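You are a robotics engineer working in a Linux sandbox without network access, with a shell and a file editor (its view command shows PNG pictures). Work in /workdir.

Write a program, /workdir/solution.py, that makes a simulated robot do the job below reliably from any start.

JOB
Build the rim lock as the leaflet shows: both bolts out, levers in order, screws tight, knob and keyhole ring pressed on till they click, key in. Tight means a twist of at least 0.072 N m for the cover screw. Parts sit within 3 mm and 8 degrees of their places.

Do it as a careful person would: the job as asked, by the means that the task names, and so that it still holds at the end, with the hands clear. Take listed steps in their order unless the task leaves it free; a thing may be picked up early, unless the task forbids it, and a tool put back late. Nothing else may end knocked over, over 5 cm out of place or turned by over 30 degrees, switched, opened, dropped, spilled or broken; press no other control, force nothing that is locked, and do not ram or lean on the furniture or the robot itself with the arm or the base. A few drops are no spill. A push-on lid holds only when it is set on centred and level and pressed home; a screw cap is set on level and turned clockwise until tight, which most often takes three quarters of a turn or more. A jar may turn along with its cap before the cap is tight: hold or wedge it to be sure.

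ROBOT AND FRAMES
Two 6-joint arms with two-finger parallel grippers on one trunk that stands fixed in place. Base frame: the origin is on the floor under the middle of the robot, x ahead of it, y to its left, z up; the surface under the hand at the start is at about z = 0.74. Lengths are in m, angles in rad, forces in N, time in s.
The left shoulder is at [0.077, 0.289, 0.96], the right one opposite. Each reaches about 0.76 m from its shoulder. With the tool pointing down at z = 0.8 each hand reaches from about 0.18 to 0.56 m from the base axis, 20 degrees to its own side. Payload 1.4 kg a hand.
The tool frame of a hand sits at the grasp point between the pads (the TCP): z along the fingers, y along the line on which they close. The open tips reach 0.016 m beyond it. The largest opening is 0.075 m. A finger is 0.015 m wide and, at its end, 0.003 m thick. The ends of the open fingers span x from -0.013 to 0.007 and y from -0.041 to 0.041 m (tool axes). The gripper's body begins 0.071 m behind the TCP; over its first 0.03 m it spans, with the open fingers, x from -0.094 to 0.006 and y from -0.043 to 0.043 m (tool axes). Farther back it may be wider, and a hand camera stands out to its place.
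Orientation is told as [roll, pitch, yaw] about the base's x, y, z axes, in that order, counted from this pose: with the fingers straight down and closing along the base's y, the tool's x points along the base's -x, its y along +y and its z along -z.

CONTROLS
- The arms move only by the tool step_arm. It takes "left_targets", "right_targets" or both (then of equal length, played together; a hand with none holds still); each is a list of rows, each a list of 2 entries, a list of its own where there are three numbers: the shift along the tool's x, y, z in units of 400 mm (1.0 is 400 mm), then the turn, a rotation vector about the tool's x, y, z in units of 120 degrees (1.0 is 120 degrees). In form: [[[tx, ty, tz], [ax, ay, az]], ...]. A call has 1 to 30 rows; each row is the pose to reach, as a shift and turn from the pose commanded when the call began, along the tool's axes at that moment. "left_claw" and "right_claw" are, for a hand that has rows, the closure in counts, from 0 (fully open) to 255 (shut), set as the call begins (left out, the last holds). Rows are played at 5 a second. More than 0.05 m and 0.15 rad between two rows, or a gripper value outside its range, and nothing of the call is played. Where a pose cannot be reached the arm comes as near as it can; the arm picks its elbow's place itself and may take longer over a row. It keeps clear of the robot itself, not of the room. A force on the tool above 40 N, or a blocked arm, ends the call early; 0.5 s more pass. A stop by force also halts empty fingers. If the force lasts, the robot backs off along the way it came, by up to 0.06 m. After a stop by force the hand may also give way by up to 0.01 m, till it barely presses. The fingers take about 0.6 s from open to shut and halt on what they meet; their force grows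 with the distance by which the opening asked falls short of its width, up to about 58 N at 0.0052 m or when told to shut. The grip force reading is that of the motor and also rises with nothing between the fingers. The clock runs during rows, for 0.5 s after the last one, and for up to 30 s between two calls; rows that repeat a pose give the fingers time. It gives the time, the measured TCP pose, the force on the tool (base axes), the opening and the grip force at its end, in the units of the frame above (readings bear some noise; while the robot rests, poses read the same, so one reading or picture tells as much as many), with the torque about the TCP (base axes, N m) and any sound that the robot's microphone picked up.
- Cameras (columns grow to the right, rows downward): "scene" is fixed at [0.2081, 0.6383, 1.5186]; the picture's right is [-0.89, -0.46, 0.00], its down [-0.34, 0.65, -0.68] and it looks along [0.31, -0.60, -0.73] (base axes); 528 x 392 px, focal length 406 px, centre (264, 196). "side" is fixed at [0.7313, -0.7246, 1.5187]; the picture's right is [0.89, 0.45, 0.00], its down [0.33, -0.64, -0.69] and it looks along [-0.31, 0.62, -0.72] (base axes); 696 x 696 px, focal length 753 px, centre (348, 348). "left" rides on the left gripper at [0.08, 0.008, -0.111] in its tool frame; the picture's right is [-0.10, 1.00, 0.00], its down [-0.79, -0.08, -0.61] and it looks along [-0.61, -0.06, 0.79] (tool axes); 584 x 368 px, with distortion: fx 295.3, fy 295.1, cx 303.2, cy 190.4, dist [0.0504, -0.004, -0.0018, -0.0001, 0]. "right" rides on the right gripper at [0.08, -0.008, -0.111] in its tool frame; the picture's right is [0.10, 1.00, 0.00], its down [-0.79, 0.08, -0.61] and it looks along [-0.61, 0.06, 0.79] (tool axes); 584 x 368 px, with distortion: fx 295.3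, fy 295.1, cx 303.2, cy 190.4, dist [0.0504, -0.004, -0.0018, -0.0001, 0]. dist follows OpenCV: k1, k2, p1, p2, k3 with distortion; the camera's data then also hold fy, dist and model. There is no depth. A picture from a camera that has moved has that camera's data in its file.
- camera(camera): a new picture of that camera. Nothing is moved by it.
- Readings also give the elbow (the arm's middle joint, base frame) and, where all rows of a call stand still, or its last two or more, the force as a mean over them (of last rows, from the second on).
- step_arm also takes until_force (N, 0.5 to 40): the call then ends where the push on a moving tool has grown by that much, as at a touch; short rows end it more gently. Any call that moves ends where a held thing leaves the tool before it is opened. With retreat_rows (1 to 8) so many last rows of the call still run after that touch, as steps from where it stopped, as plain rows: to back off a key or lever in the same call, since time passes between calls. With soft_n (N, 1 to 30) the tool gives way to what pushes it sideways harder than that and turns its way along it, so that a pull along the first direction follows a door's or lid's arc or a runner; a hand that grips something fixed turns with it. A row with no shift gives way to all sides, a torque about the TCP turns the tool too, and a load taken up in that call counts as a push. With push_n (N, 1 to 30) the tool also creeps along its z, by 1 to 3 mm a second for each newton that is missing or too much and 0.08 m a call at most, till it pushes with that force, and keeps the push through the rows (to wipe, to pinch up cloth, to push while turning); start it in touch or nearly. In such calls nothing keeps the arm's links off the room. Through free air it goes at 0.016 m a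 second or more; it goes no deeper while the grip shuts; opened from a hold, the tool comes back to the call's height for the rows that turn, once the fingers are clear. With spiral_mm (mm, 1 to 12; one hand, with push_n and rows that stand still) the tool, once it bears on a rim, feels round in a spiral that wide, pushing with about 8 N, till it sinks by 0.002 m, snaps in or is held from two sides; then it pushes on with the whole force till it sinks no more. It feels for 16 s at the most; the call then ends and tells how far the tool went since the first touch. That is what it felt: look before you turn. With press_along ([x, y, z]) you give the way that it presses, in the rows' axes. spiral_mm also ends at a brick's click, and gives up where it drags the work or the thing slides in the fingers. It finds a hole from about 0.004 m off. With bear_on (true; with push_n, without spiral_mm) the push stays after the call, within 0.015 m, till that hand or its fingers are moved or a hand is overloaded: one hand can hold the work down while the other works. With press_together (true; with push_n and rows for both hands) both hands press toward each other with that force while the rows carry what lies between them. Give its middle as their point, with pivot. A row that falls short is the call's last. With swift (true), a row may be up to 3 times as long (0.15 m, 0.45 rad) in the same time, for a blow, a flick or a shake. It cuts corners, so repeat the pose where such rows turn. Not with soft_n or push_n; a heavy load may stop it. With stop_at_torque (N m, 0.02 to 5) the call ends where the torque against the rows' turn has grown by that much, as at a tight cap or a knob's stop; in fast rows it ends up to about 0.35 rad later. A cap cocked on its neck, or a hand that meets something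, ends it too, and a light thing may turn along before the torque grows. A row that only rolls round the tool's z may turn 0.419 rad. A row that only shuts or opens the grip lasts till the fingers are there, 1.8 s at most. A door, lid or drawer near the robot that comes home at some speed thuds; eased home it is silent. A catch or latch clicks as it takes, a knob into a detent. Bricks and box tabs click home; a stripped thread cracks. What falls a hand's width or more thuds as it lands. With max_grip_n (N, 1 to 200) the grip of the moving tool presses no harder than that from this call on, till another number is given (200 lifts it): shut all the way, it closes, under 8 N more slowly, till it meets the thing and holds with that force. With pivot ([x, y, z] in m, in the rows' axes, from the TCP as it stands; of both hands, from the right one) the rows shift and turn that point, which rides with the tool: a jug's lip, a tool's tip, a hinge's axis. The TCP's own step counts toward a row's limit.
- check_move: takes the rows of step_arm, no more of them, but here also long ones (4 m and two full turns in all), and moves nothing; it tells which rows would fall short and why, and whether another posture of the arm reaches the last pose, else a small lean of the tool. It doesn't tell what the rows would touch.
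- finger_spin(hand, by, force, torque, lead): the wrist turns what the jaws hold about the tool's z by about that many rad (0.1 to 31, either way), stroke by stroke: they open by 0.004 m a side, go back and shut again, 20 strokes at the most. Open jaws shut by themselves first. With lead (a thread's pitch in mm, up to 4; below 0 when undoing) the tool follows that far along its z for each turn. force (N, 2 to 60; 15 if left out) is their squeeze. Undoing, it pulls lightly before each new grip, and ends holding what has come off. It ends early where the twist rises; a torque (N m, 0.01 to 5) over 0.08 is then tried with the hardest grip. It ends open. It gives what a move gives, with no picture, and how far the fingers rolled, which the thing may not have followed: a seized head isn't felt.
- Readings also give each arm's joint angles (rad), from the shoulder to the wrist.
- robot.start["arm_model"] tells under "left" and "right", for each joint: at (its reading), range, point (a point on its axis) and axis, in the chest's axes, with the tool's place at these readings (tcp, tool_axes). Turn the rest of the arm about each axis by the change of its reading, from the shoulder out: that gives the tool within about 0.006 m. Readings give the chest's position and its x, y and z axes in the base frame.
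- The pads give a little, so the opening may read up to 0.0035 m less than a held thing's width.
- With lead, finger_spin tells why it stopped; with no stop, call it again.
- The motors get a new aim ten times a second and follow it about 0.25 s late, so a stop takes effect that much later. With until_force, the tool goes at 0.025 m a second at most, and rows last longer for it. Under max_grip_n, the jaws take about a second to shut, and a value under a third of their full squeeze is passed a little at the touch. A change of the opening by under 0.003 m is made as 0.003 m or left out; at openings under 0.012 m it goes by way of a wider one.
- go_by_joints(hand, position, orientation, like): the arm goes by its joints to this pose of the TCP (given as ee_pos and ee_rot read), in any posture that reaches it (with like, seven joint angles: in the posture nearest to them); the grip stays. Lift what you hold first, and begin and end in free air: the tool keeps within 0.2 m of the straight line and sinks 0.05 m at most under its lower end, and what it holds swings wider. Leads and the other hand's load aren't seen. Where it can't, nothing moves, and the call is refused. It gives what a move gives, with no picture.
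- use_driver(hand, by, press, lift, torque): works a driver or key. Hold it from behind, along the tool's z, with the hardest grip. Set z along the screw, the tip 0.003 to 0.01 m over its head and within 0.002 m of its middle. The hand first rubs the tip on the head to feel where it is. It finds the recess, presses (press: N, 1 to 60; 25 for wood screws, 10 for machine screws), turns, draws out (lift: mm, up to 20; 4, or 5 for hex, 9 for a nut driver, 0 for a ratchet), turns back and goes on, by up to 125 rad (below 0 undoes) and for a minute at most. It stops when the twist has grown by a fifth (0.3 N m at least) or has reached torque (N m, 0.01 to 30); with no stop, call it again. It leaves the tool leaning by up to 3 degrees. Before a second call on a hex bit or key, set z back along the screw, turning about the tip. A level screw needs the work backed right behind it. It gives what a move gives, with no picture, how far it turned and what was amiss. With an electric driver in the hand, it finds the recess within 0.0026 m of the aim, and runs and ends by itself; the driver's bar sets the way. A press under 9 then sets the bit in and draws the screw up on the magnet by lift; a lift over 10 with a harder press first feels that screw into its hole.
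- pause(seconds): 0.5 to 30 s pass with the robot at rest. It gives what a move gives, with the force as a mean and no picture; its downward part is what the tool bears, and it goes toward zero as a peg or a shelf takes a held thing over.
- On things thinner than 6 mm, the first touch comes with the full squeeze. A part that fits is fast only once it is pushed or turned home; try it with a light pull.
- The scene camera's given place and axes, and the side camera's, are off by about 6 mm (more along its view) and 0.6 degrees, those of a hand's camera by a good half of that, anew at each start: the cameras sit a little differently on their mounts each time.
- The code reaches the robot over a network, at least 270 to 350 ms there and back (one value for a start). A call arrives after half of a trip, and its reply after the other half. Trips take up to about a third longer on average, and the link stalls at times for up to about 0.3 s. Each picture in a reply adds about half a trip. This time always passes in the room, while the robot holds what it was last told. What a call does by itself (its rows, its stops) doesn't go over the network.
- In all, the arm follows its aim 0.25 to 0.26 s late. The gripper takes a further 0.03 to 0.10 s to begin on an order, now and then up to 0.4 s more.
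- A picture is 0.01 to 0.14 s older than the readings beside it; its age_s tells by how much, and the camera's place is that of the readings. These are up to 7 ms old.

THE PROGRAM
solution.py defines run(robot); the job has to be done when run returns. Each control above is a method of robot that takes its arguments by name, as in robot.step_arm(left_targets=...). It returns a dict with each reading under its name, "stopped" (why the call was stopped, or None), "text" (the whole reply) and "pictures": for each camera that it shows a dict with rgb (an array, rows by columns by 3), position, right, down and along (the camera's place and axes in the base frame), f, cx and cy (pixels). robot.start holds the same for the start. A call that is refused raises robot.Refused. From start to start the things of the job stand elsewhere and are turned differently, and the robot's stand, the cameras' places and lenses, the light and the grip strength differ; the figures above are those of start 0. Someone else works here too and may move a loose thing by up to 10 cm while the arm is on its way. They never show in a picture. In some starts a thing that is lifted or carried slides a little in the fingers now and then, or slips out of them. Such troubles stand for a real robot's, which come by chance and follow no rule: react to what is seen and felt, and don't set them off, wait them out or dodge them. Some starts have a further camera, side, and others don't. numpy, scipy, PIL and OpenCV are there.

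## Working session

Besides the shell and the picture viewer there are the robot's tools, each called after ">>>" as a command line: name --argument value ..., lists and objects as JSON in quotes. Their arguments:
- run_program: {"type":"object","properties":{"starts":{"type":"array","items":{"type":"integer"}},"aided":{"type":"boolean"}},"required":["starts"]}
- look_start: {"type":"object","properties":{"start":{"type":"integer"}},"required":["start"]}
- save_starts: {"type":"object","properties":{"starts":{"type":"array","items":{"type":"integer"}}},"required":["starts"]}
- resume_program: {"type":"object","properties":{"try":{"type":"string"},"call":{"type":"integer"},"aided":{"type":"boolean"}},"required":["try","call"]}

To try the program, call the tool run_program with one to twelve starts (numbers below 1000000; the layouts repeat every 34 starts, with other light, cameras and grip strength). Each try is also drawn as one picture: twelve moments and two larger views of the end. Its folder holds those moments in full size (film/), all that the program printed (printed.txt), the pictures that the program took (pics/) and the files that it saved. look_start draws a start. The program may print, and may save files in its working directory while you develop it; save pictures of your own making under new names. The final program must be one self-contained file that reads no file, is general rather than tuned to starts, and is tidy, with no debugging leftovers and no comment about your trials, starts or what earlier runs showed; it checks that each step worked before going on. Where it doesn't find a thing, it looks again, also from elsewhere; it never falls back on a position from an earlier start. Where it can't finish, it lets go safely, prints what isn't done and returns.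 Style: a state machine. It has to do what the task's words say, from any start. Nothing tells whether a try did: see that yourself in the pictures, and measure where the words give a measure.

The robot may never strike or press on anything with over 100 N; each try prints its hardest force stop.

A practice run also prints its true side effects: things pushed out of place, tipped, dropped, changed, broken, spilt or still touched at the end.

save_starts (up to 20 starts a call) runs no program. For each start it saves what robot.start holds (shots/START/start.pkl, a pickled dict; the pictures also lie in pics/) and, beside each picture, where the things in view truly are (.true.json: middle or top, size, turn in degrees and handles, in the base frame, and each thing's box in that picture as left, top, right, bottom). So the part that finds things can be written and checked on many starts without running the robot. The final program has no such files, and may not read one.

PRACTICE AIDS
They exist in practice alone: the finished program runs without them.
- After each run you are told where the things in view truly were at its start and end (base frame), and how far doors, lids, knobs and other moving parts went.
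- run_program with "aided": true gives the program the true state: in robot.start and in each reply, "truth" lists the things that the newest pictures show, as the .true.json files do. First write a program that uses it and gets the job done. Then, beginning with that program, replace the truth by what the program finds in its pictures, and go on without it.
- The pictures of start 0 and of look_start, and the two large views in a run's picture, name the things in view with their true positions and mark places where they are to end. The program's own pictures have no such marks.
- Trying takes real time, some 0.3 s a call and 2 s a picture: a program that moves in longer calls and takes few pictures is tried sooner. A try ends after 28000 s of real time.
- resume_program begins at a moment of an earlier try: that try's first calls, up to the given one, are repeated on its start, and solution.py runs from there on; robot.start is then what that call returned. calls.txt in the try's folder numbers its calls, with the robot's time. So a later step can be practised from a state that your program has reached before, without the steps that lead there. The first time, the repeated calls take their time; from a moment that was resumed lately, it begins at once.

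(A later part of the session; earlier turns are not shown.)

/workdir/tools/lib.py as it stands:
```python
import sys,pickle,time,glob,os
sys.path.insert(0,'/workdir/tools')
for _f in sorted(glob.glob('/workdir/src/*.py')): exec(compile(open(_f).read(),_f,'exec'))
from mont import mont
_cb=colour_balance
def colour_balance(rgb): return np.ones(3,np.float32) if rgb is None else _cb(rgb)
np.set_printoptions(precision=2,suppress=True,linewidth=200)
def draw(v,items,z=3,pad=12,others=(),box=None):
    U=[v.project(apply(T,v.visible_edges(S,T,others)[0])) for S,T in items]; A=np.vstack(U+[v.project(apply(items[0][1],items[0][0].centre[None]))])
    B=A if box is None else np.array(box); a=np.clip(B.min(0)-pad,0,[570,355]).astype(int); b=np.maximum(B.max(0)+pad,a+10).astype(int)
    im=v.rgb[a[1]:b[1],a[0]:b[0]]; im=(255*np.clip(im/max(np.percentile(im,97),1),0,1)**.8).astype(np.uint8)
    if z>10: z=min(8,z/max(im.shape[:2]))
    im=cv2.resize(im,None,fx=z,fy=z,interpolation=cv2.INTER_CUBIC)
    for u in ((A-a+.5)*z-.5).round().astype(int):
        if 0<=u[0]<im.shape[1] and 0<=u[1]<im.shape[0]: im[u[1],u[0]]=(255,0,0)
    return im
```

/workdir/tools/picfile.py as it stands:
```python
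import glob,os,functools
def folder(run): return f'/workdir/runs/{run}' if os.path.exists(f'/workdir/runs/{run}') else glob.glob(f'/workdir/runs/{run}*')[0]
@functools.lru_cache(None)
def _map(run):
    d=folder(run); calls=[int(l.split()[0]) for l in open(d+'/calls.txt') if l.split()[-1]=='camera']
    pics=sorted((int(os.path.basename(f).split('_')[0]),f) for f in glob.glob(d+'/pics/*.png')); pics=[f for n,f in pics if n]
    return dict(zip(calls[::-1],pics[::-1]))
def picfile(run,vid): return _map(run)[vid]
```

View /tmp/a.png

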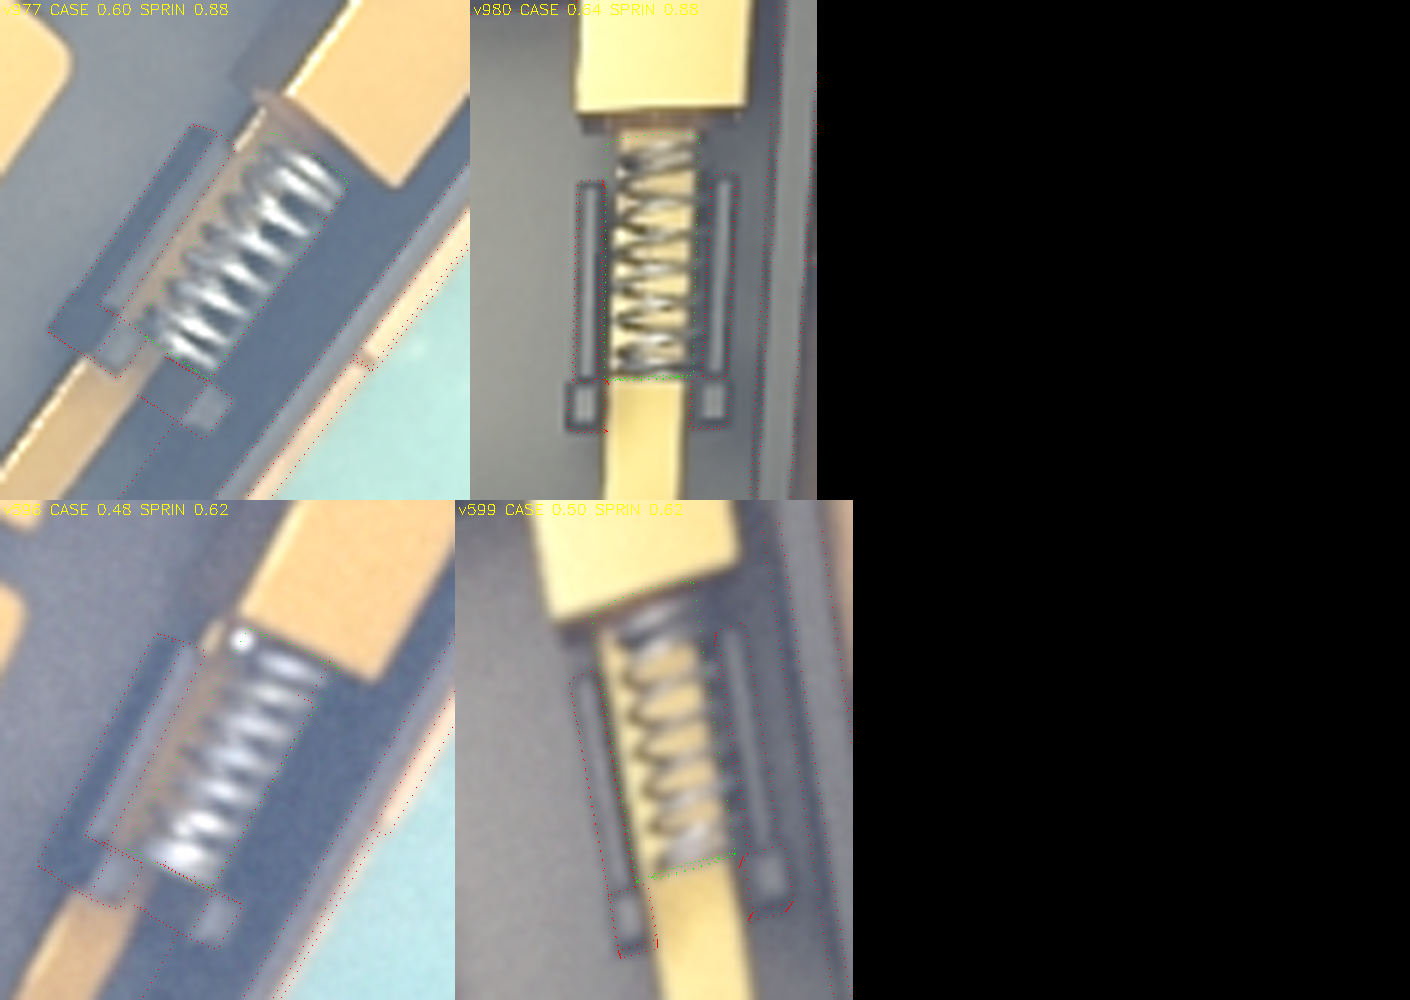

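```bash
cd /workdir; export OMP_NUM_THREADS=1; grep -h "SCREW score\|FEEL .* screw" runs/044_start*/log.txt | grep "FEEL\|v\[[0-9]*, " | cut -c1-120;  awk '$1>=985 && $1<=1135' runs/044_start125/log.txt | grep -v "travel\|opening\|CASE\|ease\|COVER" | cut -c1-190; rm -f /tmp/a.png; python3 tools/ev.py 044_start125 1006:SCREW 1009:SCREW 1065:SCREW 1068:SCREW size=380 cols=4
```

```text
 869 2449.2     FEEL first screw True calls 2 [1.3 -0.3 6.4][0.6 0.0 0.2]
 879 2467.0    track v[876, 879] SCREW score 0.56 moved [-0.0 -1.0 2.8][-0.3 0.2 -0.0]
 908 2544.8     FEEL second screw True calls 2 [0.0 0.3 8.4][-0.3 -0.2 0.2]
 920 2577.3    track v[917, 920] SCREW score 0.42 moved [-1.0 0.5 0.5][-0.5 -0.7 -0.0]
 837 2305.3     FEEL first screw True calls 3 [-0.1 1.1 7.7][-0.0 -0.4 0.0]
 849 2336.0    track v[846, 849] SCREW score 0.57 moved [0.8 -0.5 2.8][-0.3 0.1 -0.0]
 997 2688.0     FEEL second screw True calls 3 [-0.8 -0.1 6.9][-0.1 -0.2 -0.1]
1009 2719.4    track v[1006, 1009] SCREW score 0.54 moved [1.0 2.7 3.1][2.7 0.7 3.1]
1057 2842.1     FEEL second screw True calls 3 [0.1 0.9 4.7][-0.1 0.3 0.2]
1068 2869.1    track v[1065, 1068] SCREW score 0.06 moved [-0.3 0.4 0.1][-0.1 -0.1 0.0]
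1118 3008.0     FEEL second screw True calls 5 [0.3 0.0 4.1][0.2 -0.0 -0.1]
1130 3040.2    track v[1127, 1130] SCREW score 0.41 moved [0.3 1.1 0.5][-0.5 0.2 -0.0]
 640 1711.8     FEEL first screw True calls 3 [0.4 0.9 7.8][0.1 0.3 0.0]
 650 1730.6    track v[647, 650] SCREW score 0.57 moved [-0.1 -1.1 3.4][-0.4 0.3 -0.0]
1203 3332.0     FEEL first screw True calls 3 [-0.6 0.3 7.1][0.0 0.5 -0.1]
1213 3352.8    track v[1210, 1213] SCREW score 0.65 moved [0.1 -0.6 3.1][-0.2 -0.2 -0.0]
 671 1737.2     FEEL first screw True calls 2 [-0.0 0.7 6.0][0.1 -0.2 -0.1]
 683 1769.5    track v[680, 683] SCREW score 0.64 moved [0.2 -0.3 2.7][0.1 0.1 0.0]
 711 1998.9     FEEL second screw True calls 3 [-0.0 -1.1 7.6][-0.5 0.1 -0.5]
 721 2019.8    track v[718, 721] SCREW score 0.61 moved [-1.1 1.0 0.6][-0.6 -0.6 -0.0]
 903 2486.1     FEEL first screw True calls 2 [0.5 0.1 7.0][0.3 0.2 -0.2]
 913 2506.2    track v[910, 913] SCREW score 0.58 moved [0.2 -0.5 3.4][-0.5 -0.0 -0.0]
1204 3199.6     FEEL second screw True calls 3 [-1.1 -0.2 7.6][0.2 -0.1 0.2]
1215 3228.1    track v[1212, 1215] SCREW score 0.54 moved [0.0 0.4 2.7][-0.5 0.1 -0.0]
 987 2658.6    track v[987] SCREW score 0.20 moved [-0.3 0.1 0.7][-0.0 0.2 -0.1]
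 987 2658.6 == fit second screw (real 4742 s, cpu 380 s)
 991 2669.6    track v[991] SCREW score 0.60 moved [-0.2 0.1 -0.2][-0.1 -0.2 0.0]
 994 2674.6    track v[994] SCREW score 0.61 moved [-0.2 0.1 -0.2][-0.1 -0.2 0.0]
 995 2682.0      tap [0.0 0.0] rim 14.0 swing 2.0 -> [-1.1 -0.2 9.7]
 996 2685.0      push -> [-0.8 0.2 7.1]
 997 2688.0      push -> [-0.8 -0.1 6.9]
 997 2688.0     FEEL second screw True calls 3 [-0.8 -0.1 6.9][-0.1 -0.2 -0.1]
1000 2693.4 == fasten second screw (real 4816 s, cpu 381 s)
1000 2693.4 == screw_down second screw (real 4816 s, cpu 381 s)
1000 2693.4 == check second screw (real 4816 s, cpu 381 s)
1009 2719.4    track v[1006, 1009] SCREW score 0.54 moved [1.0 2.7 3.1][2.7 0.7 3.1]
1009 2719.4    CONVINCING second screw score 0.54 agreement 0.67
1009 2719.4 SETBACK check second screw Setback('the second screw is not seen in its place')
1009 2719.4 == recover second screw (real 4831 s, cpu 381 s)
1012 2724.9 == find second screw (real 4834 s, cpu 381 s)
1023 2752.2    suspects [472.0 18.5] [464.0 76.5] [500.0 124.5] [442.0 122.5] [272.0 30.5] [476.0 -307.5] last [465.9 12.9 772.0]
1023 2752.2    EXAMINE [472.0 18.5 752.0]
1029 2763.6    CONVINCING second screw score 0.38 agreement 0.01
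1029 2763.6    fits 0.27 0.27 0.11 0.10 0.27 0.21 0.16 0.16 0.27 0.38 views [1015, 1018, 1023, 1026, 1029] -> True ('[464.7 10.0 774.7]', 'tumbled', 'up', array([-0.08,  0.11,  0.99]))
1029 2763.6 == choose second screw (real 4861 s, cpu 386 s)
1029 2763.6    plan left cost 1.1 width 8.8 at [464.7 10.0 774.7] tilt 8° direct
1029 2763.6 == pick second screw (real 4863 s, cpu 387 s)
1033 2777.7    track v[1033] SCREW score 0.61 moved [-0.7 -1.4 -0.5][0.6 -0.1 -0.1]
1037 2785.0    track v[1037] SCREW score 0.54 moved [-0.1 -0.5 0.1][0.8 -0.3 -0.1]
1040 2796.2     landed in 3 [-0.2 0.3 -0.3][-0.0 -0.0 0.1] False
1044 2802.7    track v[1044] SCREW score 0.34 moved [0.1 0.4 0.1][0.0 -0.0 0.0]
1047 2807.1    track v[1047] SCREW score 0.34 moved [0.3 0.4 0.1][-0.3 -0.2 -0.0]
1047 2807.1 == fit second screw (real 4916 s, cpu 388 s)
1051 2820.2    track v[1051] SCREW score 0.27 moved [-0.7 0.1 0.3][0.5 0.3 -0.1]
1054 2825.2    track v[1054] SCREW score 0.33 moved [-0.6 0.3 0.2][0.3 0.7 -0.2]
1055 2832.5      tap [0.0 0.0] rim 14.0 swing 2.0 -> [-0.6 1.1 11.0]
1056 2835.4      push -> [-0.1 0.1 10.1]
1057 2842.1      tap [0.0 0.0] rim 10.1 swing 3.5 -> [0.1 0.9 4.7]
1057 2842.1     FEEL second screw True calls 3 [0.1 0.9 4.7][-0.1 0.3 0.2]
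1060 2847.4 == fasten second screw (real 4986 s, cpu 388 s)
1060 2847.4 == screw_down second screw (real 4986 s, cpu 388 s)
1060 2847.4 == check second screw (real 4986 s, cpu 388 s)
1068 2869.1    track v[1065, 1068] SCREW score 0.06 moved [-0.3 0.4 0.1][-0.1 -0.1 0.0]
1068 2869.1    CONVINCING second screw score 0.06 agreement 0.00
1068 2869.1 SETBACK check second screw Setback('the second screw is not seen in its place')
1068 2869.1 == recover second screw (real 4999 s, cpu 389 s)
1071 2874.6 == find second screw (real 5001 s, cpu 389 s)
1082 2901.9    suspects [472.0 18.8] [500.0 130.8] [464.0 76.8] [442.0 126.8] [394.0 -35.2] [272.0 32.8] last [464.6 10.6 769.0]
1082 2901.9    EXAMINE [472.0 18.8 752.0]
1088 2913.3    CONVINCING second screw score 0.42 agreement 0.07
1088 2913.3    fits 0.15 0.12 0.17 0.29 0.27 0.10 0.20 0.20 0.15 0.42 views [1074, 1077, 1082, 1085, 1088] -> True ('[465.7 11.6 774.8]', 'tumbled', 'up', array([ 0.14, -0.06,  0.99]))
1088 2913.3 == choose second screw (real 5032 s, cpu 394 s)
1088 2913.3    plan right cost 1.1 width 8.8 at [465.7 11.6 774.8] tilt 9° direct
1088 2913.3 == pick second screw (real 5034 s, cpu 396 s)
1093 2934.3    track v[1093] SCREW score 0.50 moved [-0.0 0.2 -0.2][-0.4 -0.1 -0.1]
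1097 2941.5    track v[1097] SCREW score 0.47 moved [-0.6 0.5 -0.2][-0.6 -0.1 -0.1]
1099 2949.1     landed in 2 [-0.5 -1.0 -0.1][-0.1 -0.0 0.1] False
1103 2955.6    track v[1103] SCREW score 0.31 moved [0.3 -0.4 0.2][-0.3 -0.2 -0.0]
1106 2963.2    track v[1106] SCREW score 0.27 moved [0.6 -0.3 0.3][0.1 -0.2 0.1]
1106 2963.2 == fit second screw (real 5104 s, cpu 396 s)
1110 2976.6    track v[1110] SCREW score 0.25 moved [-0.3 0.5 0.2][0.4 0.1 -0.1]
1113 2981.6    track v[1113] SCREW score 0.27 moved [-0.4 0.5 0.2][0.5 0.6 -0.0]
1114 2988.9      tap [0.0 0.0] rim 14.0 swing 2.0 -> [0.1 0.3 13.3]
1115 2995.5      tap [0.0 0.0] rim 13.3 swing 3.5 -> [-0.4 -0.7 10.9]
1116 2998.4      push -> [0.7 -0.5 10.9]
1117 3005.0      tap [0.0 0.0] rim 10.9 swing 5.0 -> [-0.2 -0.7 9.0]
1118 3008.0      push -> [0.3 0.0 4.1]
1118 3008.0     FEEL second screw True calls 5 [0.3 0.0 4.1][0.2 -0.0 -0.1]
1121 3013.4 == fasten second screw (real 5221 s, cpu 397 s)
1121 3013.4 == screw_down second screw (real 5221 s, cpu 397 s)
1121 3013.4 == check second screw (real 5221 s, cpu 397 s)
1130 3040.2    track v[1127, 1130] SCREW score 0.41 moved [0.3 1.1 0.5][-0.5 0.2 -0.0]
1130 3040.2    CONVINCING second screw score 0.41 agreement 0.38
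1130 3040.2 == next_part second screw (real 5237 s, cpu 398 s)
1130 3040.2 == choose spindle (real 5237 s, cpu 398 s)
1130 3040.2    plan left cost 2.4 width 7.7 at [571.1 249.7 770.9] tilt 38° direct
1130 3040.2 == pick spindle (real 5238 s, cpu 398 s)
1135 3057.6    track v[1135] SPINDLE score 0.44 moved [2.0 -2.5 0.7][0.0 0.0 -0.7]
```

View /tmp/a.png

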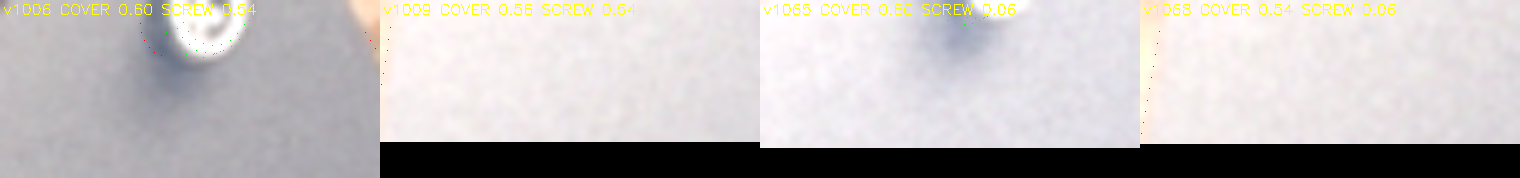

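```bash
cd /workdir; export OMP_NUM_THREADS=1; f() { echo "--- $1"; awk -v a=$2 -v b=$3 '$1>=a && $1<=b' runs/044_start$1/log.txt | grep -v "travel\|opening\|CASE\|ease\|COVER" | cut -c1-150; }; f 119 1200 1300; f 131 925 1050
```

```text
--- 119
1202 3302.8    track v[1202] KEY score 0.28 moved [-7.0 2.7 1.8][0.8 -4.0 5.5]
1205 3314.3     landed in 3 [-0.3 -0.1 0.3][0.2 -0.1 -0.0] ()
1207 3315.8    track v[1207] KEY score 0.31 moved [0.4 0.1 0.5][0.2 -0.4 -0.8]
1210 3327.2     landed in 3 [-1.0 -0.5 0.5][0.1 -0.2 0.1] ()
1218 3346.7    track v[1218] KEY score 0.24 moved [0.3 0.4 0.7][1.1 -0.9 -0.4]
1218 3346.7 == fit key (real 5588 s, cpu 389 s)
1222 3359.0    track v[1222] KEY score 0.45 moved [0.3 -0.3 0.0][-0.8 -0.3 -0.2]
1225 3364.3    track v[1225] KEY score 0.34 moved [-0.4 -0.2 0.1][-0.7 0.6 -0.4]
1226 3372.1      tap [0.0 0.0] rim 26.0 swing 2.0 -> [-1.1 1.9 21.9]
1227 3375.2      push -> [-1.5 1.8 13.0]
1228 3378.3      push -> [-0.8 2.9 9.0]
1229 3381.4      push -> [0.1 4.4 8.6]
1230 3388.3      tap [-1.0 1.8] rim 8.6 swing 3.5 -> [0.4 4.0 9.0]
1231 3395.0      tap [-1.2 2.0] rim 9.0 swing 5.0 -> [-0.9 4.9 8.8]
1232 3401.6      tap [-0.2 2.0] rim 8.8 swing 5.0 -> [0.5 4.7 8.9]
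1232 3401.6     FEEL key False calls 7 [0.5 4.7 8.9][0.6 -0.1 0.1]
1235 3406.2    track v[1235] KEY score 0.36 moved [-0.8 -0.6 0.2][-0.8 1.0 -0.2]
1236 3413.9      tap [-2.5 1.2] rim 26.0 swing 2.0 -> [-1.4 1.9 22.5]
1237 3416.9      push -> [-1.5 1.3 13.9]
1238 3421.0      push -> [-1.4 2.4 8.9]
1239 3424.1      push -> [-0.5 3.9 8.5]
1240 3431.0      tap [-2.5 1.2] rim 8.5 swing 3.5 -> [-0.8 3.7 9.1]
1241 3437.7      tap [-1.2 4.0] rim 9.1 swing 5.0 -> [-0.2 4.6 9.2]
1242 3444.4      tap [-0.2 0.0] rim 9.2 swing 5.0 -> [-1.0 4.2 8.9]
1242 3444.4     FEEL key False calls 7 [-1.0 4.2 8.9][0.8 -0.2 0.4]
1245 3449.0    track v[1245] KEY score 0.44 moved [-0.4 1.6 -2.3][-7.9 0.1 0.8]
1246 3456.8      tap [1.2 2.5] rim 26.0 swing 2.0 -> [0.8 0.7 20.0]
1247 3459.9      push -> [-0.1 0.9 13.0]
1248 3463.0      push -> [0.4 2.5 11.4]
1249 3466.1      push -> [0.5 3.2 11.4]
1250 3473.0      tap [0.8 0.8] rim 11.4 swing 3.5 -> [1.6 2.2 11.8]
1251 3479.7      tap [1.0 0.5] rim 11.8 swing 5.0 -> [1.6 3.1 11.8]
1252 3486.4      tap [0.5 1.5] rim 11.8 swing 5.0 -> [1.0 2.5 11.2]
1252 3486.4     FEEL key False calls 7 [1.0 2.5 11.2][0.1 -0.3 0.3]
1255 3491.0    track v[1255] KEY score 0.35 moved [0.3 -0.2 0.2][-0.6 0.3 -1.3]
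1256 3498.6      tap [1.2 -0.8] rim 26.0 swing 2.0 -> [0.8 -0.8 22.2]
1257 3501.7      push -> [0.5 -0.2 15.0]
1258 3504.8      push -> [1.0 1.7 11.8]
1259 3507.8      push -> [0.6 3.2 11.5]
1260 3514.7      tap [1.2 -0.8] rim 11.5 swing 3.5 -> [1.2 1.2 11.8]
1261 3521.3      tap [2.5 1.5] rim 11.8 swing 5.0 -> [1.9 3.2 12.0]
1262 3528.0      tap [-1.0 0.0] rim 12.0 swing 5.0 -> [0.2 1.9 11.5]
1262 3528.0     FEEL key False calls 7 [0.2 1.9 11.5][0.3 -0.5 0.3]
1262 3528.0 SETBACK fit key Setback('the key would not go in')
--- 131
 925 2540.0    track v[925] KEY score 0.55 moved [6.3 6.9 -4.1][1.9 0.8 1.0]
 925 2540.0 == hand_over key (real 5145 s, cpu 361 s)
 929 2551.6    track v[929] KEY score 0.44 moved [-1.0 0.4 -0.5][0.3 0.6 0.5]
 934 2566.2    track v[934] KEY score 0.28 moved [-1.0 7.3 1.5][0.4 0.5 -1.7]
 935 2570.6     landed in 1 [-0.4 -1.0 -0.1][0.1 0.1 -0.1] ()
 937 2572.2    track v[937] KEY score 0.27 moved [-0.6 0.1 0.2][-0.1 1.0 -0.9]
 939 2579.9     landed in 2 [-0.7 -1.1 -0.4][-0.1 0.0 -0.1] ()
 947 2597.2    track v[947] KEY score 0.41 moved [-1.7 0.3 3.4][-1.1 0.6 6.0]
 947 2597.2 == fit key (real 5194 s, cpu 362 s)
 950 2603.8    track v[950] KEY score 0.53 moved [-0.2 0.1 0.3][-0.1 -0.3 -0.6]
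 953 2609.2    track v[953] KEY score 0.50 moved [-0.2 0.1 0.4][-0.3 0.0 -0.6]
 954 2616.8      tap [0.0 0.0] rim 26.0 swing 2.0 -> [-2.9 -2.2 19.6]
 955 2619.8      push -> [-0.8 0.9 19.2]
 956 2626.4      tap [-2.8 -2.2] rim 19.2 swing 3.5 -> [-1.6 -2.7 19.0]
 957 2633.2      tap [-3.0 -2.2] rim 19.0 swing 5.0 -> [-2.4 -0.4 19.0]
 958 2639.9      tap [-2.5 -1.5] rim 19.0 swing 5.0 -> [-1.0 -1.0 19.4]
 958 2639.9     FEEL key False calls 5 [-1.0 -1.0 19.4][0.4 -0.0 -0.2]
 961 2644.5    track v[961] KEY score 0.50 moved [-0.2 -0.1 0.5][-0.8 0.1 -0.5]
 962 2652.2      tap [-3.5 -4.0] rim 26.0 swing 2.0 -> [-3.9 -6.5 24.6]
 963 2658.9      tap [-3.5 -4.0] rim 24.6 swing 3.5 -> [-3.0 -4.0 23.9]
 964 2665.5      tap [-1.2 -3.0] rim 23.9 swing 5.0 -> [-0.1 -2.5 23.6]
 965 2672.4      tap [-4.0 -0.8] rim 23.6 swing 5.0 -> [-5.8 -0.5 18.9]
 966 2675.4      push -> [-4.7 2.1 19.0]
 966 2675.4     FEEL key False calls 5 [-4.7 2.1 19.0][0.6 -0.3 -0.0]
 969 2680.0    track v[969] KEY score 0.48 moved [-0.2 -0.3 0.5][-1.0 0.0 0.1]
 970 2687.6      tap [-4.0 0.2] rim 26.0 swing 2.0 -> [-6.2 -1.2 20.5]
 971 2690.8      push -> [-5.2 1.3 18.7]
 972 2693.8      push -> [-4.4 4.3 18.4]
 973 2700.8      tap [-4.0 -1.2] rim 18.4 swing 3.5 -> [-3.6 -0.5 18.6]
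 974 2707.5      tap [-4.0 0.0] rim 18.6 swing 5.0 -> [-2.6 1.2 19.1]
 975 2714.2      tap [-4.0 -2.8] rim 19.1 swing 5.0 -> [-3.5 -0.8 18.3]
 975 2714.2     FEEL key False calls 6 [-3.5 -0.8 18.3][0.4 -0.2 0.2]
 978 2718.8    track v[978] KEY score 0.48 moved [-0.2 -0.4 0.5][-1.2 0.1 -0.1]
 979 2726.5      tap [-4.0 1.0] rim 26.0 swing 2.0 -> [-5.6 -0.9 19.7]
 980 2729.5      push -> [-5.0 1.7 18.5]
 981 2736.4      tap [-4.0 -1.0] rim 18.5 swing 3.5 -> [-3.2 0.5 19.1]
 982 2743.1      tap [-4.0 -0.2] rim 19.1 swing 5.0 -> [-4.4 -0.1 18.2]
 983 2749.8      tap [-4.0 -2.5] rim 18.2 swing 5.0 -> [-3.8 -0.5 18.9]
 983 2749.8     FEEL key False calls 5 [-3.8 -0.5 18.9][0.4 -0.3 -0.0]
 983 2749.8 SETBACK fit key Setback('the key would not go in')
 983 2749.8 == recover key (real 5709 s, cpu 364 s)
 984 2751.9 == put_back key (real 5720 s, cpu 364 s)
 984 2751.9 == set_down key (real 5720 s, cpu 365 s)
 987 2759.8    track v[987] KEY score 0.38 moved [0.4 0.2 -5.5][5.2 -10.1 -0.3]
 991 2770.7 == find key (real 5744 s, cpu 365 s)
 998 2789.3    suspects [410.0 -246.0] [536.0 -334.0] [522.0 -202.0] [782.0 -124.0] [738.0 46.0] [592.0 176.0] last [427.2 -295.3 778.3]
 998 2789.3    EXAMINE [410.0 -246.0 752.0]
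1004 2804.4    CONVINCING key score 0.47 agreement 0.60
1004 2804.4    fits 0.47 0.47 0.44 0.50 0.43 0.49 0.16 0.19 0.42 0.47 0.12 0.21 0.02 views [995, 998, 1001, 1004] -> True ('[413.0 -259.5 747.1]', 'tu
1004 2804.4 == choose key (real 5769 s, cpu 370 s)
1004 2804.4    plan right cost 6.7 width 6 at [413.0 -259.5 747.1] tilt 13° handover
1004 2804.4 == pick key (real 5770 s, cpu 370 s)
1008 2818.1    track v[1008] KEY score 0.53 moved [0.3 -0.3 -1.5][1.2 -1.2 -0.7]
1012 2825.7    track v[1012] KEY score 0.49 moved [0.3 0.5 -1.0][0.3 -0.2 0.6]
1014 2833.8     landed in 2 [-0.1 0.1 0.1][0.1 -0.1 0.1] False
1018 2840.3    track v[1018] KEY score 0.48 moved [1.0 3.0 -5.1][5.9 -0.5 -1.0]
1021 2845.0    track v[1021] KEY score 0.54 moved [0.4 -0.2 -0.1][0.5 -0.2 -1.2]
1021 2845.0 == hand_over key (real 5798 s, cpu 371 s)
1024 2851.8    track v[1024] KEY score 0.44 moved [0.3 0.3 0.1][-1.0 -0.0 -1.1]
1028 2862.4    track v[1028] KEY score 0.25 moved [0.8 -3.6 5.1][-1.7 2.0 -4.2]
1033 2880.7     landed in 5 [-0.2 0.0 -0.6][0.0 -0.2 -0.1] ()
1035 2882.3    track v[1035] KEY score 0.29 moved [3.2 -3.5 5.6][-2.9 -0.9 -5.7]
1039 2897.1     landed in 4 [0.0 0.1 -0.4][0.0 0.0 -0.0] ()
1048 2918.1    track v[1048] KEY score 0.49 moved [-5.4 -3.2 -5.5][0.7 1.0 5.5]
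1048 2918.1 == fit key (real 5866 s, cpu 372 s)
```

```bash
cd /workdir; export OMP_NUM_THREADS=1; rm -f /tmp/a.png; python3 tools/ev.py 044_start119 1222:KEY 1235:KEY 1245:KEY size=500 cols=3; cp /tmp/a.png /tmp/b1.png;  python3 tools/ev.py 044_start131 950:KEY 961:KEY 1054:KEY size=500 cols=3; cp /tmp/a.png /tmp/b2.png; cat > tools/stack.py <<'EOF'
import cv2,numpy as np,sys
a=[cv2.imread(f) for f in sys.argv[1:]]; w=max(x.shape[1] for x in a)
cv2.imwrite('/tmp/a.png',np.vstack([np.pad(x,((0,0),(0,w-x.shape[1]),(0,0))) for x in a]))
EOF
python3 tools/stack.py /tmp/b1.png /tmp/b2.png; awk '$1>=1048' runs/044_start131/log.txt | grep -v "travel\|opening\|CASE\|ease\|COVER" | cut -c1-150
```

```text
1048 2918.1    track v[1048] KEY score 0.49 moved [-5.4 -3.2 -5.5][0.7 1.0 5.5]
1048 2918.1 == fit key (real 5866 s, cpu 372 s)
1051 2927.1    track v[1051] KEY score 0.57 moved [0.2 -0.1 -0.0][-0.2 -0.2 -1.7]
1054 2932.5    track v[1054] KEY score 0.55 moved [0.3 0.1 -0.0][-0.1 -0.3 -1.9]
1055 2940.1      tap [0.0 0.0] rim 26.0 swing 2.0 -> [0.5 -2.3 26.9]
1056 2946.7      tap [0.0 0.0] rim 26.9 swing 3.5 -> [-1.5 2.1 21.7]
1057 2949.8      push -> [-2.2 1.8 12.9]
1058 2952.9      push -> [-2.7 1.0 4.9]
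1059 2955.9      push -> [-1.8 1.1 2.0]
1060 2959.1      push -> [-2.0 0.4 1.5]
1060 2959.1     FEEL key True calls 6 [-2.0 0.4 1.5][-0.1 0.1 -0.1]
1063 2965.1 == fasten key (real 6011 s, cpu 372 s)
1063 2965.1 == check key (real 6011 s, cpu 372 s)
1070 2980.5    track v[1067, 1070] KEY score 0.52 moved [-0.5 -1.7 -1.5][3.2 -2.8 -2.7]
1070 2980.5    CONVINCING key score 0.52 agreement 0.52
1070 2980.5 == next_part key (real 6021 s, cpu 373 s)
1070 2980.5 == finish None (real 6021 s, cpu 373 s)
```

View /tmp/a.png

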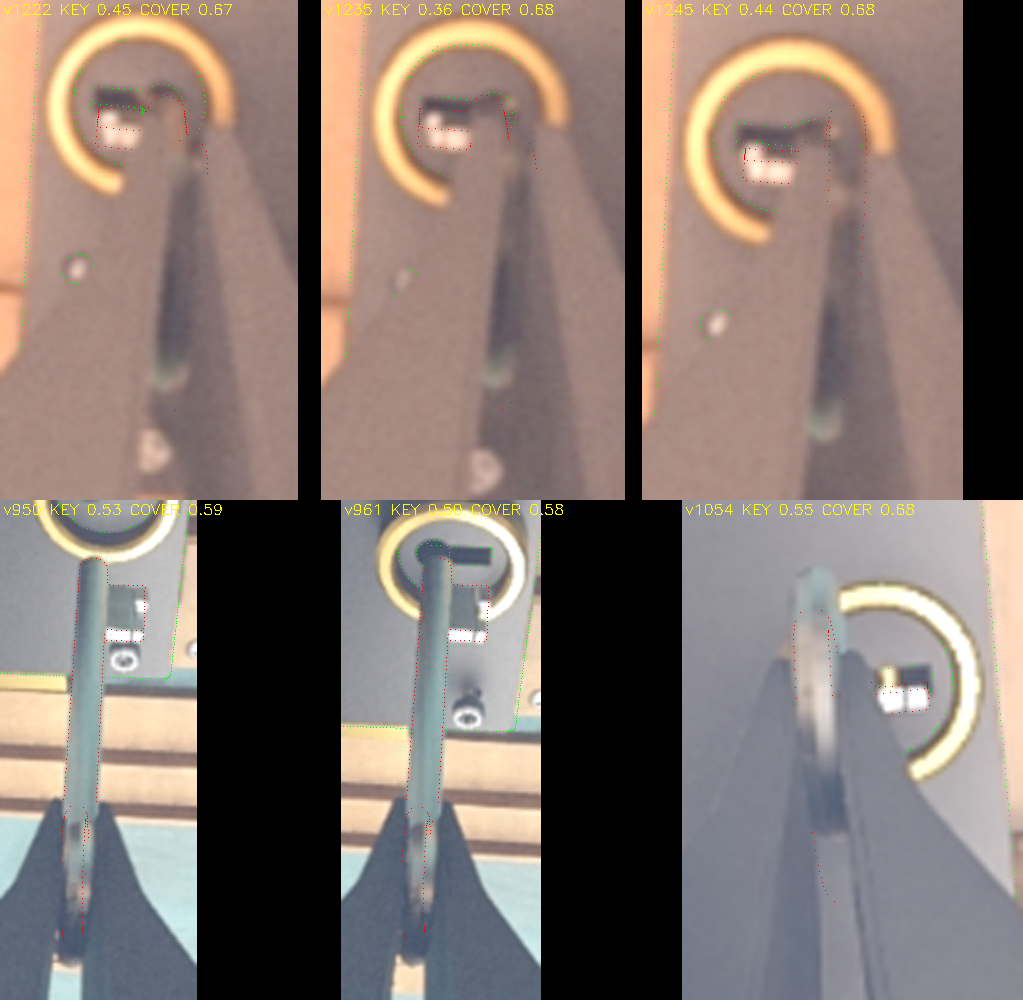

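```bash
cd /workdir; export OMP_NUM_THREADS=1; rm -f /tmp/a.png; python3 tools/ev.py 044_start131 1012:KEY 1018:KEY 1021:KEY 1024:KEY 1028:KEY 1035:KEY 1048:KEY 1051:KEY size=390 cols=4; grep "opening" runs/044_start131/log.txt | awk '$1>=915' | cut -c1-100;  awk '$1>=1170 && $1<=1218' runs/044_start119/log.txt | grep -v "travel\|CASE\|ease\|COVER" | cut -c1-150
```

```text
 919 2532.0     opening left 0.0 -> 5.6 tool went [2.6 -0.2 1.1]
 920 2533.8     opening left 0.0 -> 4.8 tool went [-0.3 0.0 -0.0]
 930 2554.8     opening right 11.6 -> 11.8 tool went [-1.1 0.6 -0.1]
 940 2583.2     opening right 0.0 -> 5.6 tool went [1.1 0.7 -0.6]
 941 2585.0     opening right 0.0 -> 5.2 tool went [-0.4 0.1 -0.1]
 943 2588.5     opening left 17.0 -> 16.6 tool went [0.1 0.0 0.0]
 990 2768.6     opening right 14.6 -> 14.8 tool went [0.0 -0.3 0.0]
 992 2773.0     opening right 75.0 -> 74.4 tool went [0.8 0.1 1.1]
1005 2811.9     opening right 20.0 -> 20.4 tool went [0.5 0.4 -1.0]
1009 2821.0     opening right 14.0 -> 14.4 tool went [-0.3 -0.1 -0.0]
1015 2836.9     opening right 0.0 -> 5.9 tool went [-1.5 -0.8 -1.3]
1016 2838.8     opening right 0.0 -> 5.9 tool went [0.1 -0.1 0.0]
1025 2854.5     opening left 11.6 -> 11.8 tool went [-1.3 -0.1 -0.3]
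1040 2899.9     opening left 0.0 -> 4.8 tool went [-0.3 0.1 -0.7]
1041 2901.7     opening left 0.0 -> 4.1 tool went [0.0 0.0 -0.1]
1043 2905.3     opening right 17.0 -> 17.0 tool went [0.0 -0.0 0.0]
1062 2962.7     opening left 14.6 -> 14.8 tool went [-0.1 0.0 -0.4]
1064 2967.4     opening left 75.0 -> 74.7 tool went [0.0 -0.2 1.2]
1176 3238.4    track v[1173, 1176] KNOB score 0.53 moved [-0.2 0.1 1.9][0.4 0.0 -0.0]
1176 3238.4    CONVINCING knob score 0.53 agreement 0.90
1176 3238.4 == next_part knob (real 5514 s, cpu 387 s)
1176 3238.4 == choose key (real 5514 s, cpu 387 s)
1176 3238.4    plan left cost 6.7 width 6 at [317.5 251.6 744.9] tilt 0° handover
1176 3238.4 == pick key (real 5515 s, cpu 387 s)
1178 3248.7     opening left 20.0 -> 20.3 tool went [-0.8 -0.1 -0.2]
1181 3255.3    track v[1181] KEY score 0.46 moved [1.8 -0.4 -0.2][0.0 0.0 0.3]
1182 3258.2     opening left 14.0 -> 14.3 tool went [0.2 -0.4 -1.1]
1185 3262.8    track v[1185] KEY score 0.47 moved [0.1 0.3 -0.1][0.0 0.0 0.3]
1188 3274.2     landed in 3 [-0.1 -0.3 0.2][0.0 -0.1 -0.1] False
1189 3277.3     opening left 0.0 -> 5.9 tool went [-0.8 0.3 -0.4]
1190 3279.1     opening left 0.0 -> 5.9 tool went [0.0 0.0 0.0]
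1192 3280.7    track v[1192] KEY score 0.32 moved [0.9 -0.2 0.4][-0.2 -0.5 0.9]
1195 3285.4    track v[1195] KEY score 0.49 moved [6.9 -3.9 -8.0][-1.1 -2.0 0.2]
1195 3285.4 == hand_over key (real 5542 s, cpu 388 s)
1198 3293.4    track v[1198] KEY score 0.19 moved [0.6 -0.0 0.4][-0.2 -0.3 0.4]
1199 3296.8     opening right 11.6 -> 11.5 tool went [0.0 -1.1 1.0]
1202 3302.8    track v[1202] KEY score 0.28 moved [-7.0 2.7 1.8][0.8 -4.0 5.5]
1205 3314.3     landed in 3 [-0.3 -0.1 0.3][0.2 -0.1 -0.0] ()
1207 3315.8    track v[1207] KEY score 0.31 moved [0.4 0.1 0.5][0.2 -0.4 -0.8]
1210 3327.2     landed in 3 [-1.0 -0.5 0.5][0.1 -0.2 0.1] ()
1211 3330.3     opening right 0.0 -> 4.6 tool went [-0.0 0.3 -2.0]
1212 3332.1     opening right 0.0 -> 3.8 tool went [-0.0 0.0 0.0]
1214 3335.6     opening left 17.0 -> 16.8 tool went [-0.1 -0.1 -0.0]
1218 3346.7    track v[1218] KEY score 0.24 moved [0.3 0.4 0.7][1.1 -0.9 -0.4]
1218 3346.7 == fit key (real 5588 s, cpu 389 s)
```

View /tmp/a.png

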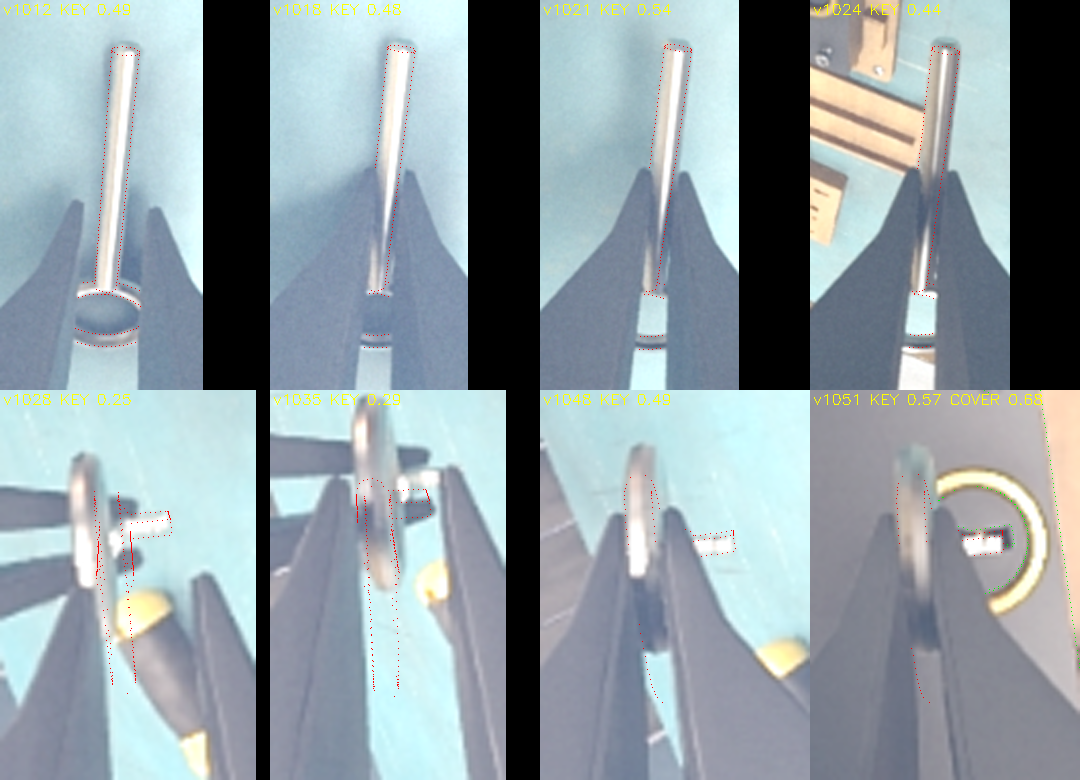

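```bash
cd /workdir; export OMP_NUM_THREADS=1; rm -f /tmp/a.png; python3 tools/ev.py 044_start119 1185:KEY 1192:KEY 1195:KEY 1198:KEY 1202:KEY 1207:KEY size=420 cols=6; grep -h "SETBACK" runs/044_start{119,126,127,130,132}/log.txt | grep -v "screw Setback('the fingers missed\|in the way" | cut -c1-140;  f() { echo "--- $1"; awk -v a=$2 -v b=$3 '$1>=a && $1<=b' runs/044_start$1/log.txt | grep -v "travel\|CASE\|ease\|COVER" | cut -c1-150; }; f 119 960 981; f 126 480 499
```

```text
 566 1581.3 SETBACK check spring Setback('the spring is not seen in its place')
 766 2187.0 SETBACK pick first screw Setback('the first screw is not in the fingers as it should be')
 980 2728.6 SETBACK pick rose Setback('the rose is not in the fingers as it should be')
1102 3042.6 SETBACK pick knob Setback('the knob is not where it was')
1262 3528.0 SETBACK fit key Setback('the key would not go in')
 498 1353.6 SETBACK pick spring Setback('the spring is not in the fingers as it should be')
 692 1845.8 SETBACK pick second screw Setback('the right hand fell short of a pose')
 883 2446.1 SETBACK find second screw Setback('the second screw was not found')
1076 2954.9 SETBACK find second screw Setback('the second screw was not found')
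1258 3416.9 SETBACK find second screw Setback('the second screw was not found')
 509 1368.2 SETBACK pick spring Setback('the spring is not where it was')
 520 1393.1 SETBACK find spring Setback('the right hand fell short of a pose')
 556 1482.8 SETBACK pick spring Setback('the fingers missed the spring')
 590 1581.3 SETBACK find spring Setback('the left hand fell short of a pose')
 171  498.2 SETBACK pick deadbolt Setback('the deadbolt is not where it was')
 751 2059.9 SETBACK find white lever Setback('the left hand fell short of a pose')
 782 2221.5 SETBACK pick white lever Setback('stopped in row 1 (left hand): the held thing left the tool; the commanded pose is now the meas
 980 2718.4 SETBACK check spring Setback('the spring is not seen in its place')
1059 2978.8 SETBACK fit spring Setback('the spring would not go in')
 549 1578.2 SETBACK fit latch Setback('the latch would not go in')
 714 2042.0 SETBACK pick first screw Setback('the first screw is not where it was')
 930 2543.4 SETBACK pick second screw Setback('the second screw is not in the fingers as it should be')
 986 2673.6 SETBACK pick second screw Setback('the second screw is not in the fingers as it should be')
1066 2864.7 SETBACK pick second screw Setback('the left hand fell short of a pose')
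1105 2955.3 SETBACK hand_over second screw Setback('the second screw is not in the fingers as it should be')
--- 119
 962 2686.3    track v[959, 962] SPINDLE score 0.47 moved [-0.2 0.3 0.2][1.3 0.4 0.1]
 962 2686.3    CONVINCING spindle score 0.47 agreement 0.64
 962 2686.3 == next_part spindle (real 4873 s, cpu 364 s)
 962 2686.3 == choose rose (real 4873 s, cpu 364 s)
 962 2686.3    plan left cost 4.3 width 46 at [468.8 339.4 743.8] tilt 37° direct
 962 2686.3 == pick rose (real 4873 s, cpu 364 s)
 964 2695.6     opening left 60.0 -> 59.8 tool went [-1.5 0.0 0.6]
 967 2701.9    track v[967] ROSE score 0.68 moved [0.9 -3.4 0.8][0.0 -0.0 -0.3]
 968 2704.5     opening left 54.0 -> 53.9 tool went [-0.1 -1.6 -0.5]
 971 2709.1    track v[971] ROSE score 0.65 moved [0.1 1.3 1.0][-0.0 -0.1 -0.0]
 974 2720.3     landed in 3 [0.7 0.4 0.9][0.1 -0.4 0.1] True
 975 2722.4     opening left 0.0 -> 44.1 tool went [2.1 0.5 0.4]
 977 2724.0    track v[977] ROSE score 0.61 moved [-0.3 0.1 0.1][0.3 0.6 0.0]
 980 2728.6 SETBACK pick rose Setback('the rose is not in the fingers as it should be')
 980 2728.6 == recover rose (real 4900 s, cpu 365 s)
--- 126
 480 1311.0    track v[477, 480] FOLLOWER score 0.64 moved [-0.1 -0.5 -0.1][-1.2 -1.0 0.5]
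 480 1311.0    CONVINCING follower score 0.64 agreement 0.63
 480 1311.0 == next_part follower (real 3214 s, cpu 303 s)
 480 1311.0 == choose spring (real 3214 s, cpu 303 s)
 480 1311.0    plan right cost 2.4 width 12 at [251.7 -102.0 745.8] tilt 15° direct
 480 1311.0 == pick spring (real 3215 s, cpu 303 s)
 481 1314.7     opening right 26.0 -> 25.7 tool went [0.8 0.0 0.4]
 485 1327.9    track v[485] SPRING score 0.18 moved [-1.0 0.7 -0.0][0.0 -0.0 0.9]
 486 1330.7     opening right 20.0 -> 19.9 tool went [-0.3 -0.8 -0.9]
 489 1335.2    track v[489] SPRING score 0.16 moved [0.7 0.0 0.0][0.0 -0.0 -0.8]
 491 1342.7     landed in 2 [-0.9 0.1 -0.2][0.2 -0.2 -0.0] False
 492 1345.9     opening right 0.0 -> 11.3 tool went [-0.6 -0.8 -0.4]
 493 1347.7     opening right 0.0 -> 10.5 tool went [0.0 0.1 -0.0]
 495 1349.2    track v[495] SPRING score 0.10 moved [-0.0 0.0 -0.0][-0.0 0.1 -0.2]
 498 1353.6    track v[498] SPRING score 0.06 moved [-0.2 -0.2 -0.1][-0.1 0.1 0.0]
 498 1353.6 SETBACK pick spring Setback('the spring is not in the fingers as it should be')
 498 1353.6 == recover spring (real 3250 s, cpu 304 s)
 499 1356.2 == put_back spring (real 3252 s, cpu 304 s)
 499 1356.2 == set_down spring (real 3253 s, cpu 304 s)
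```

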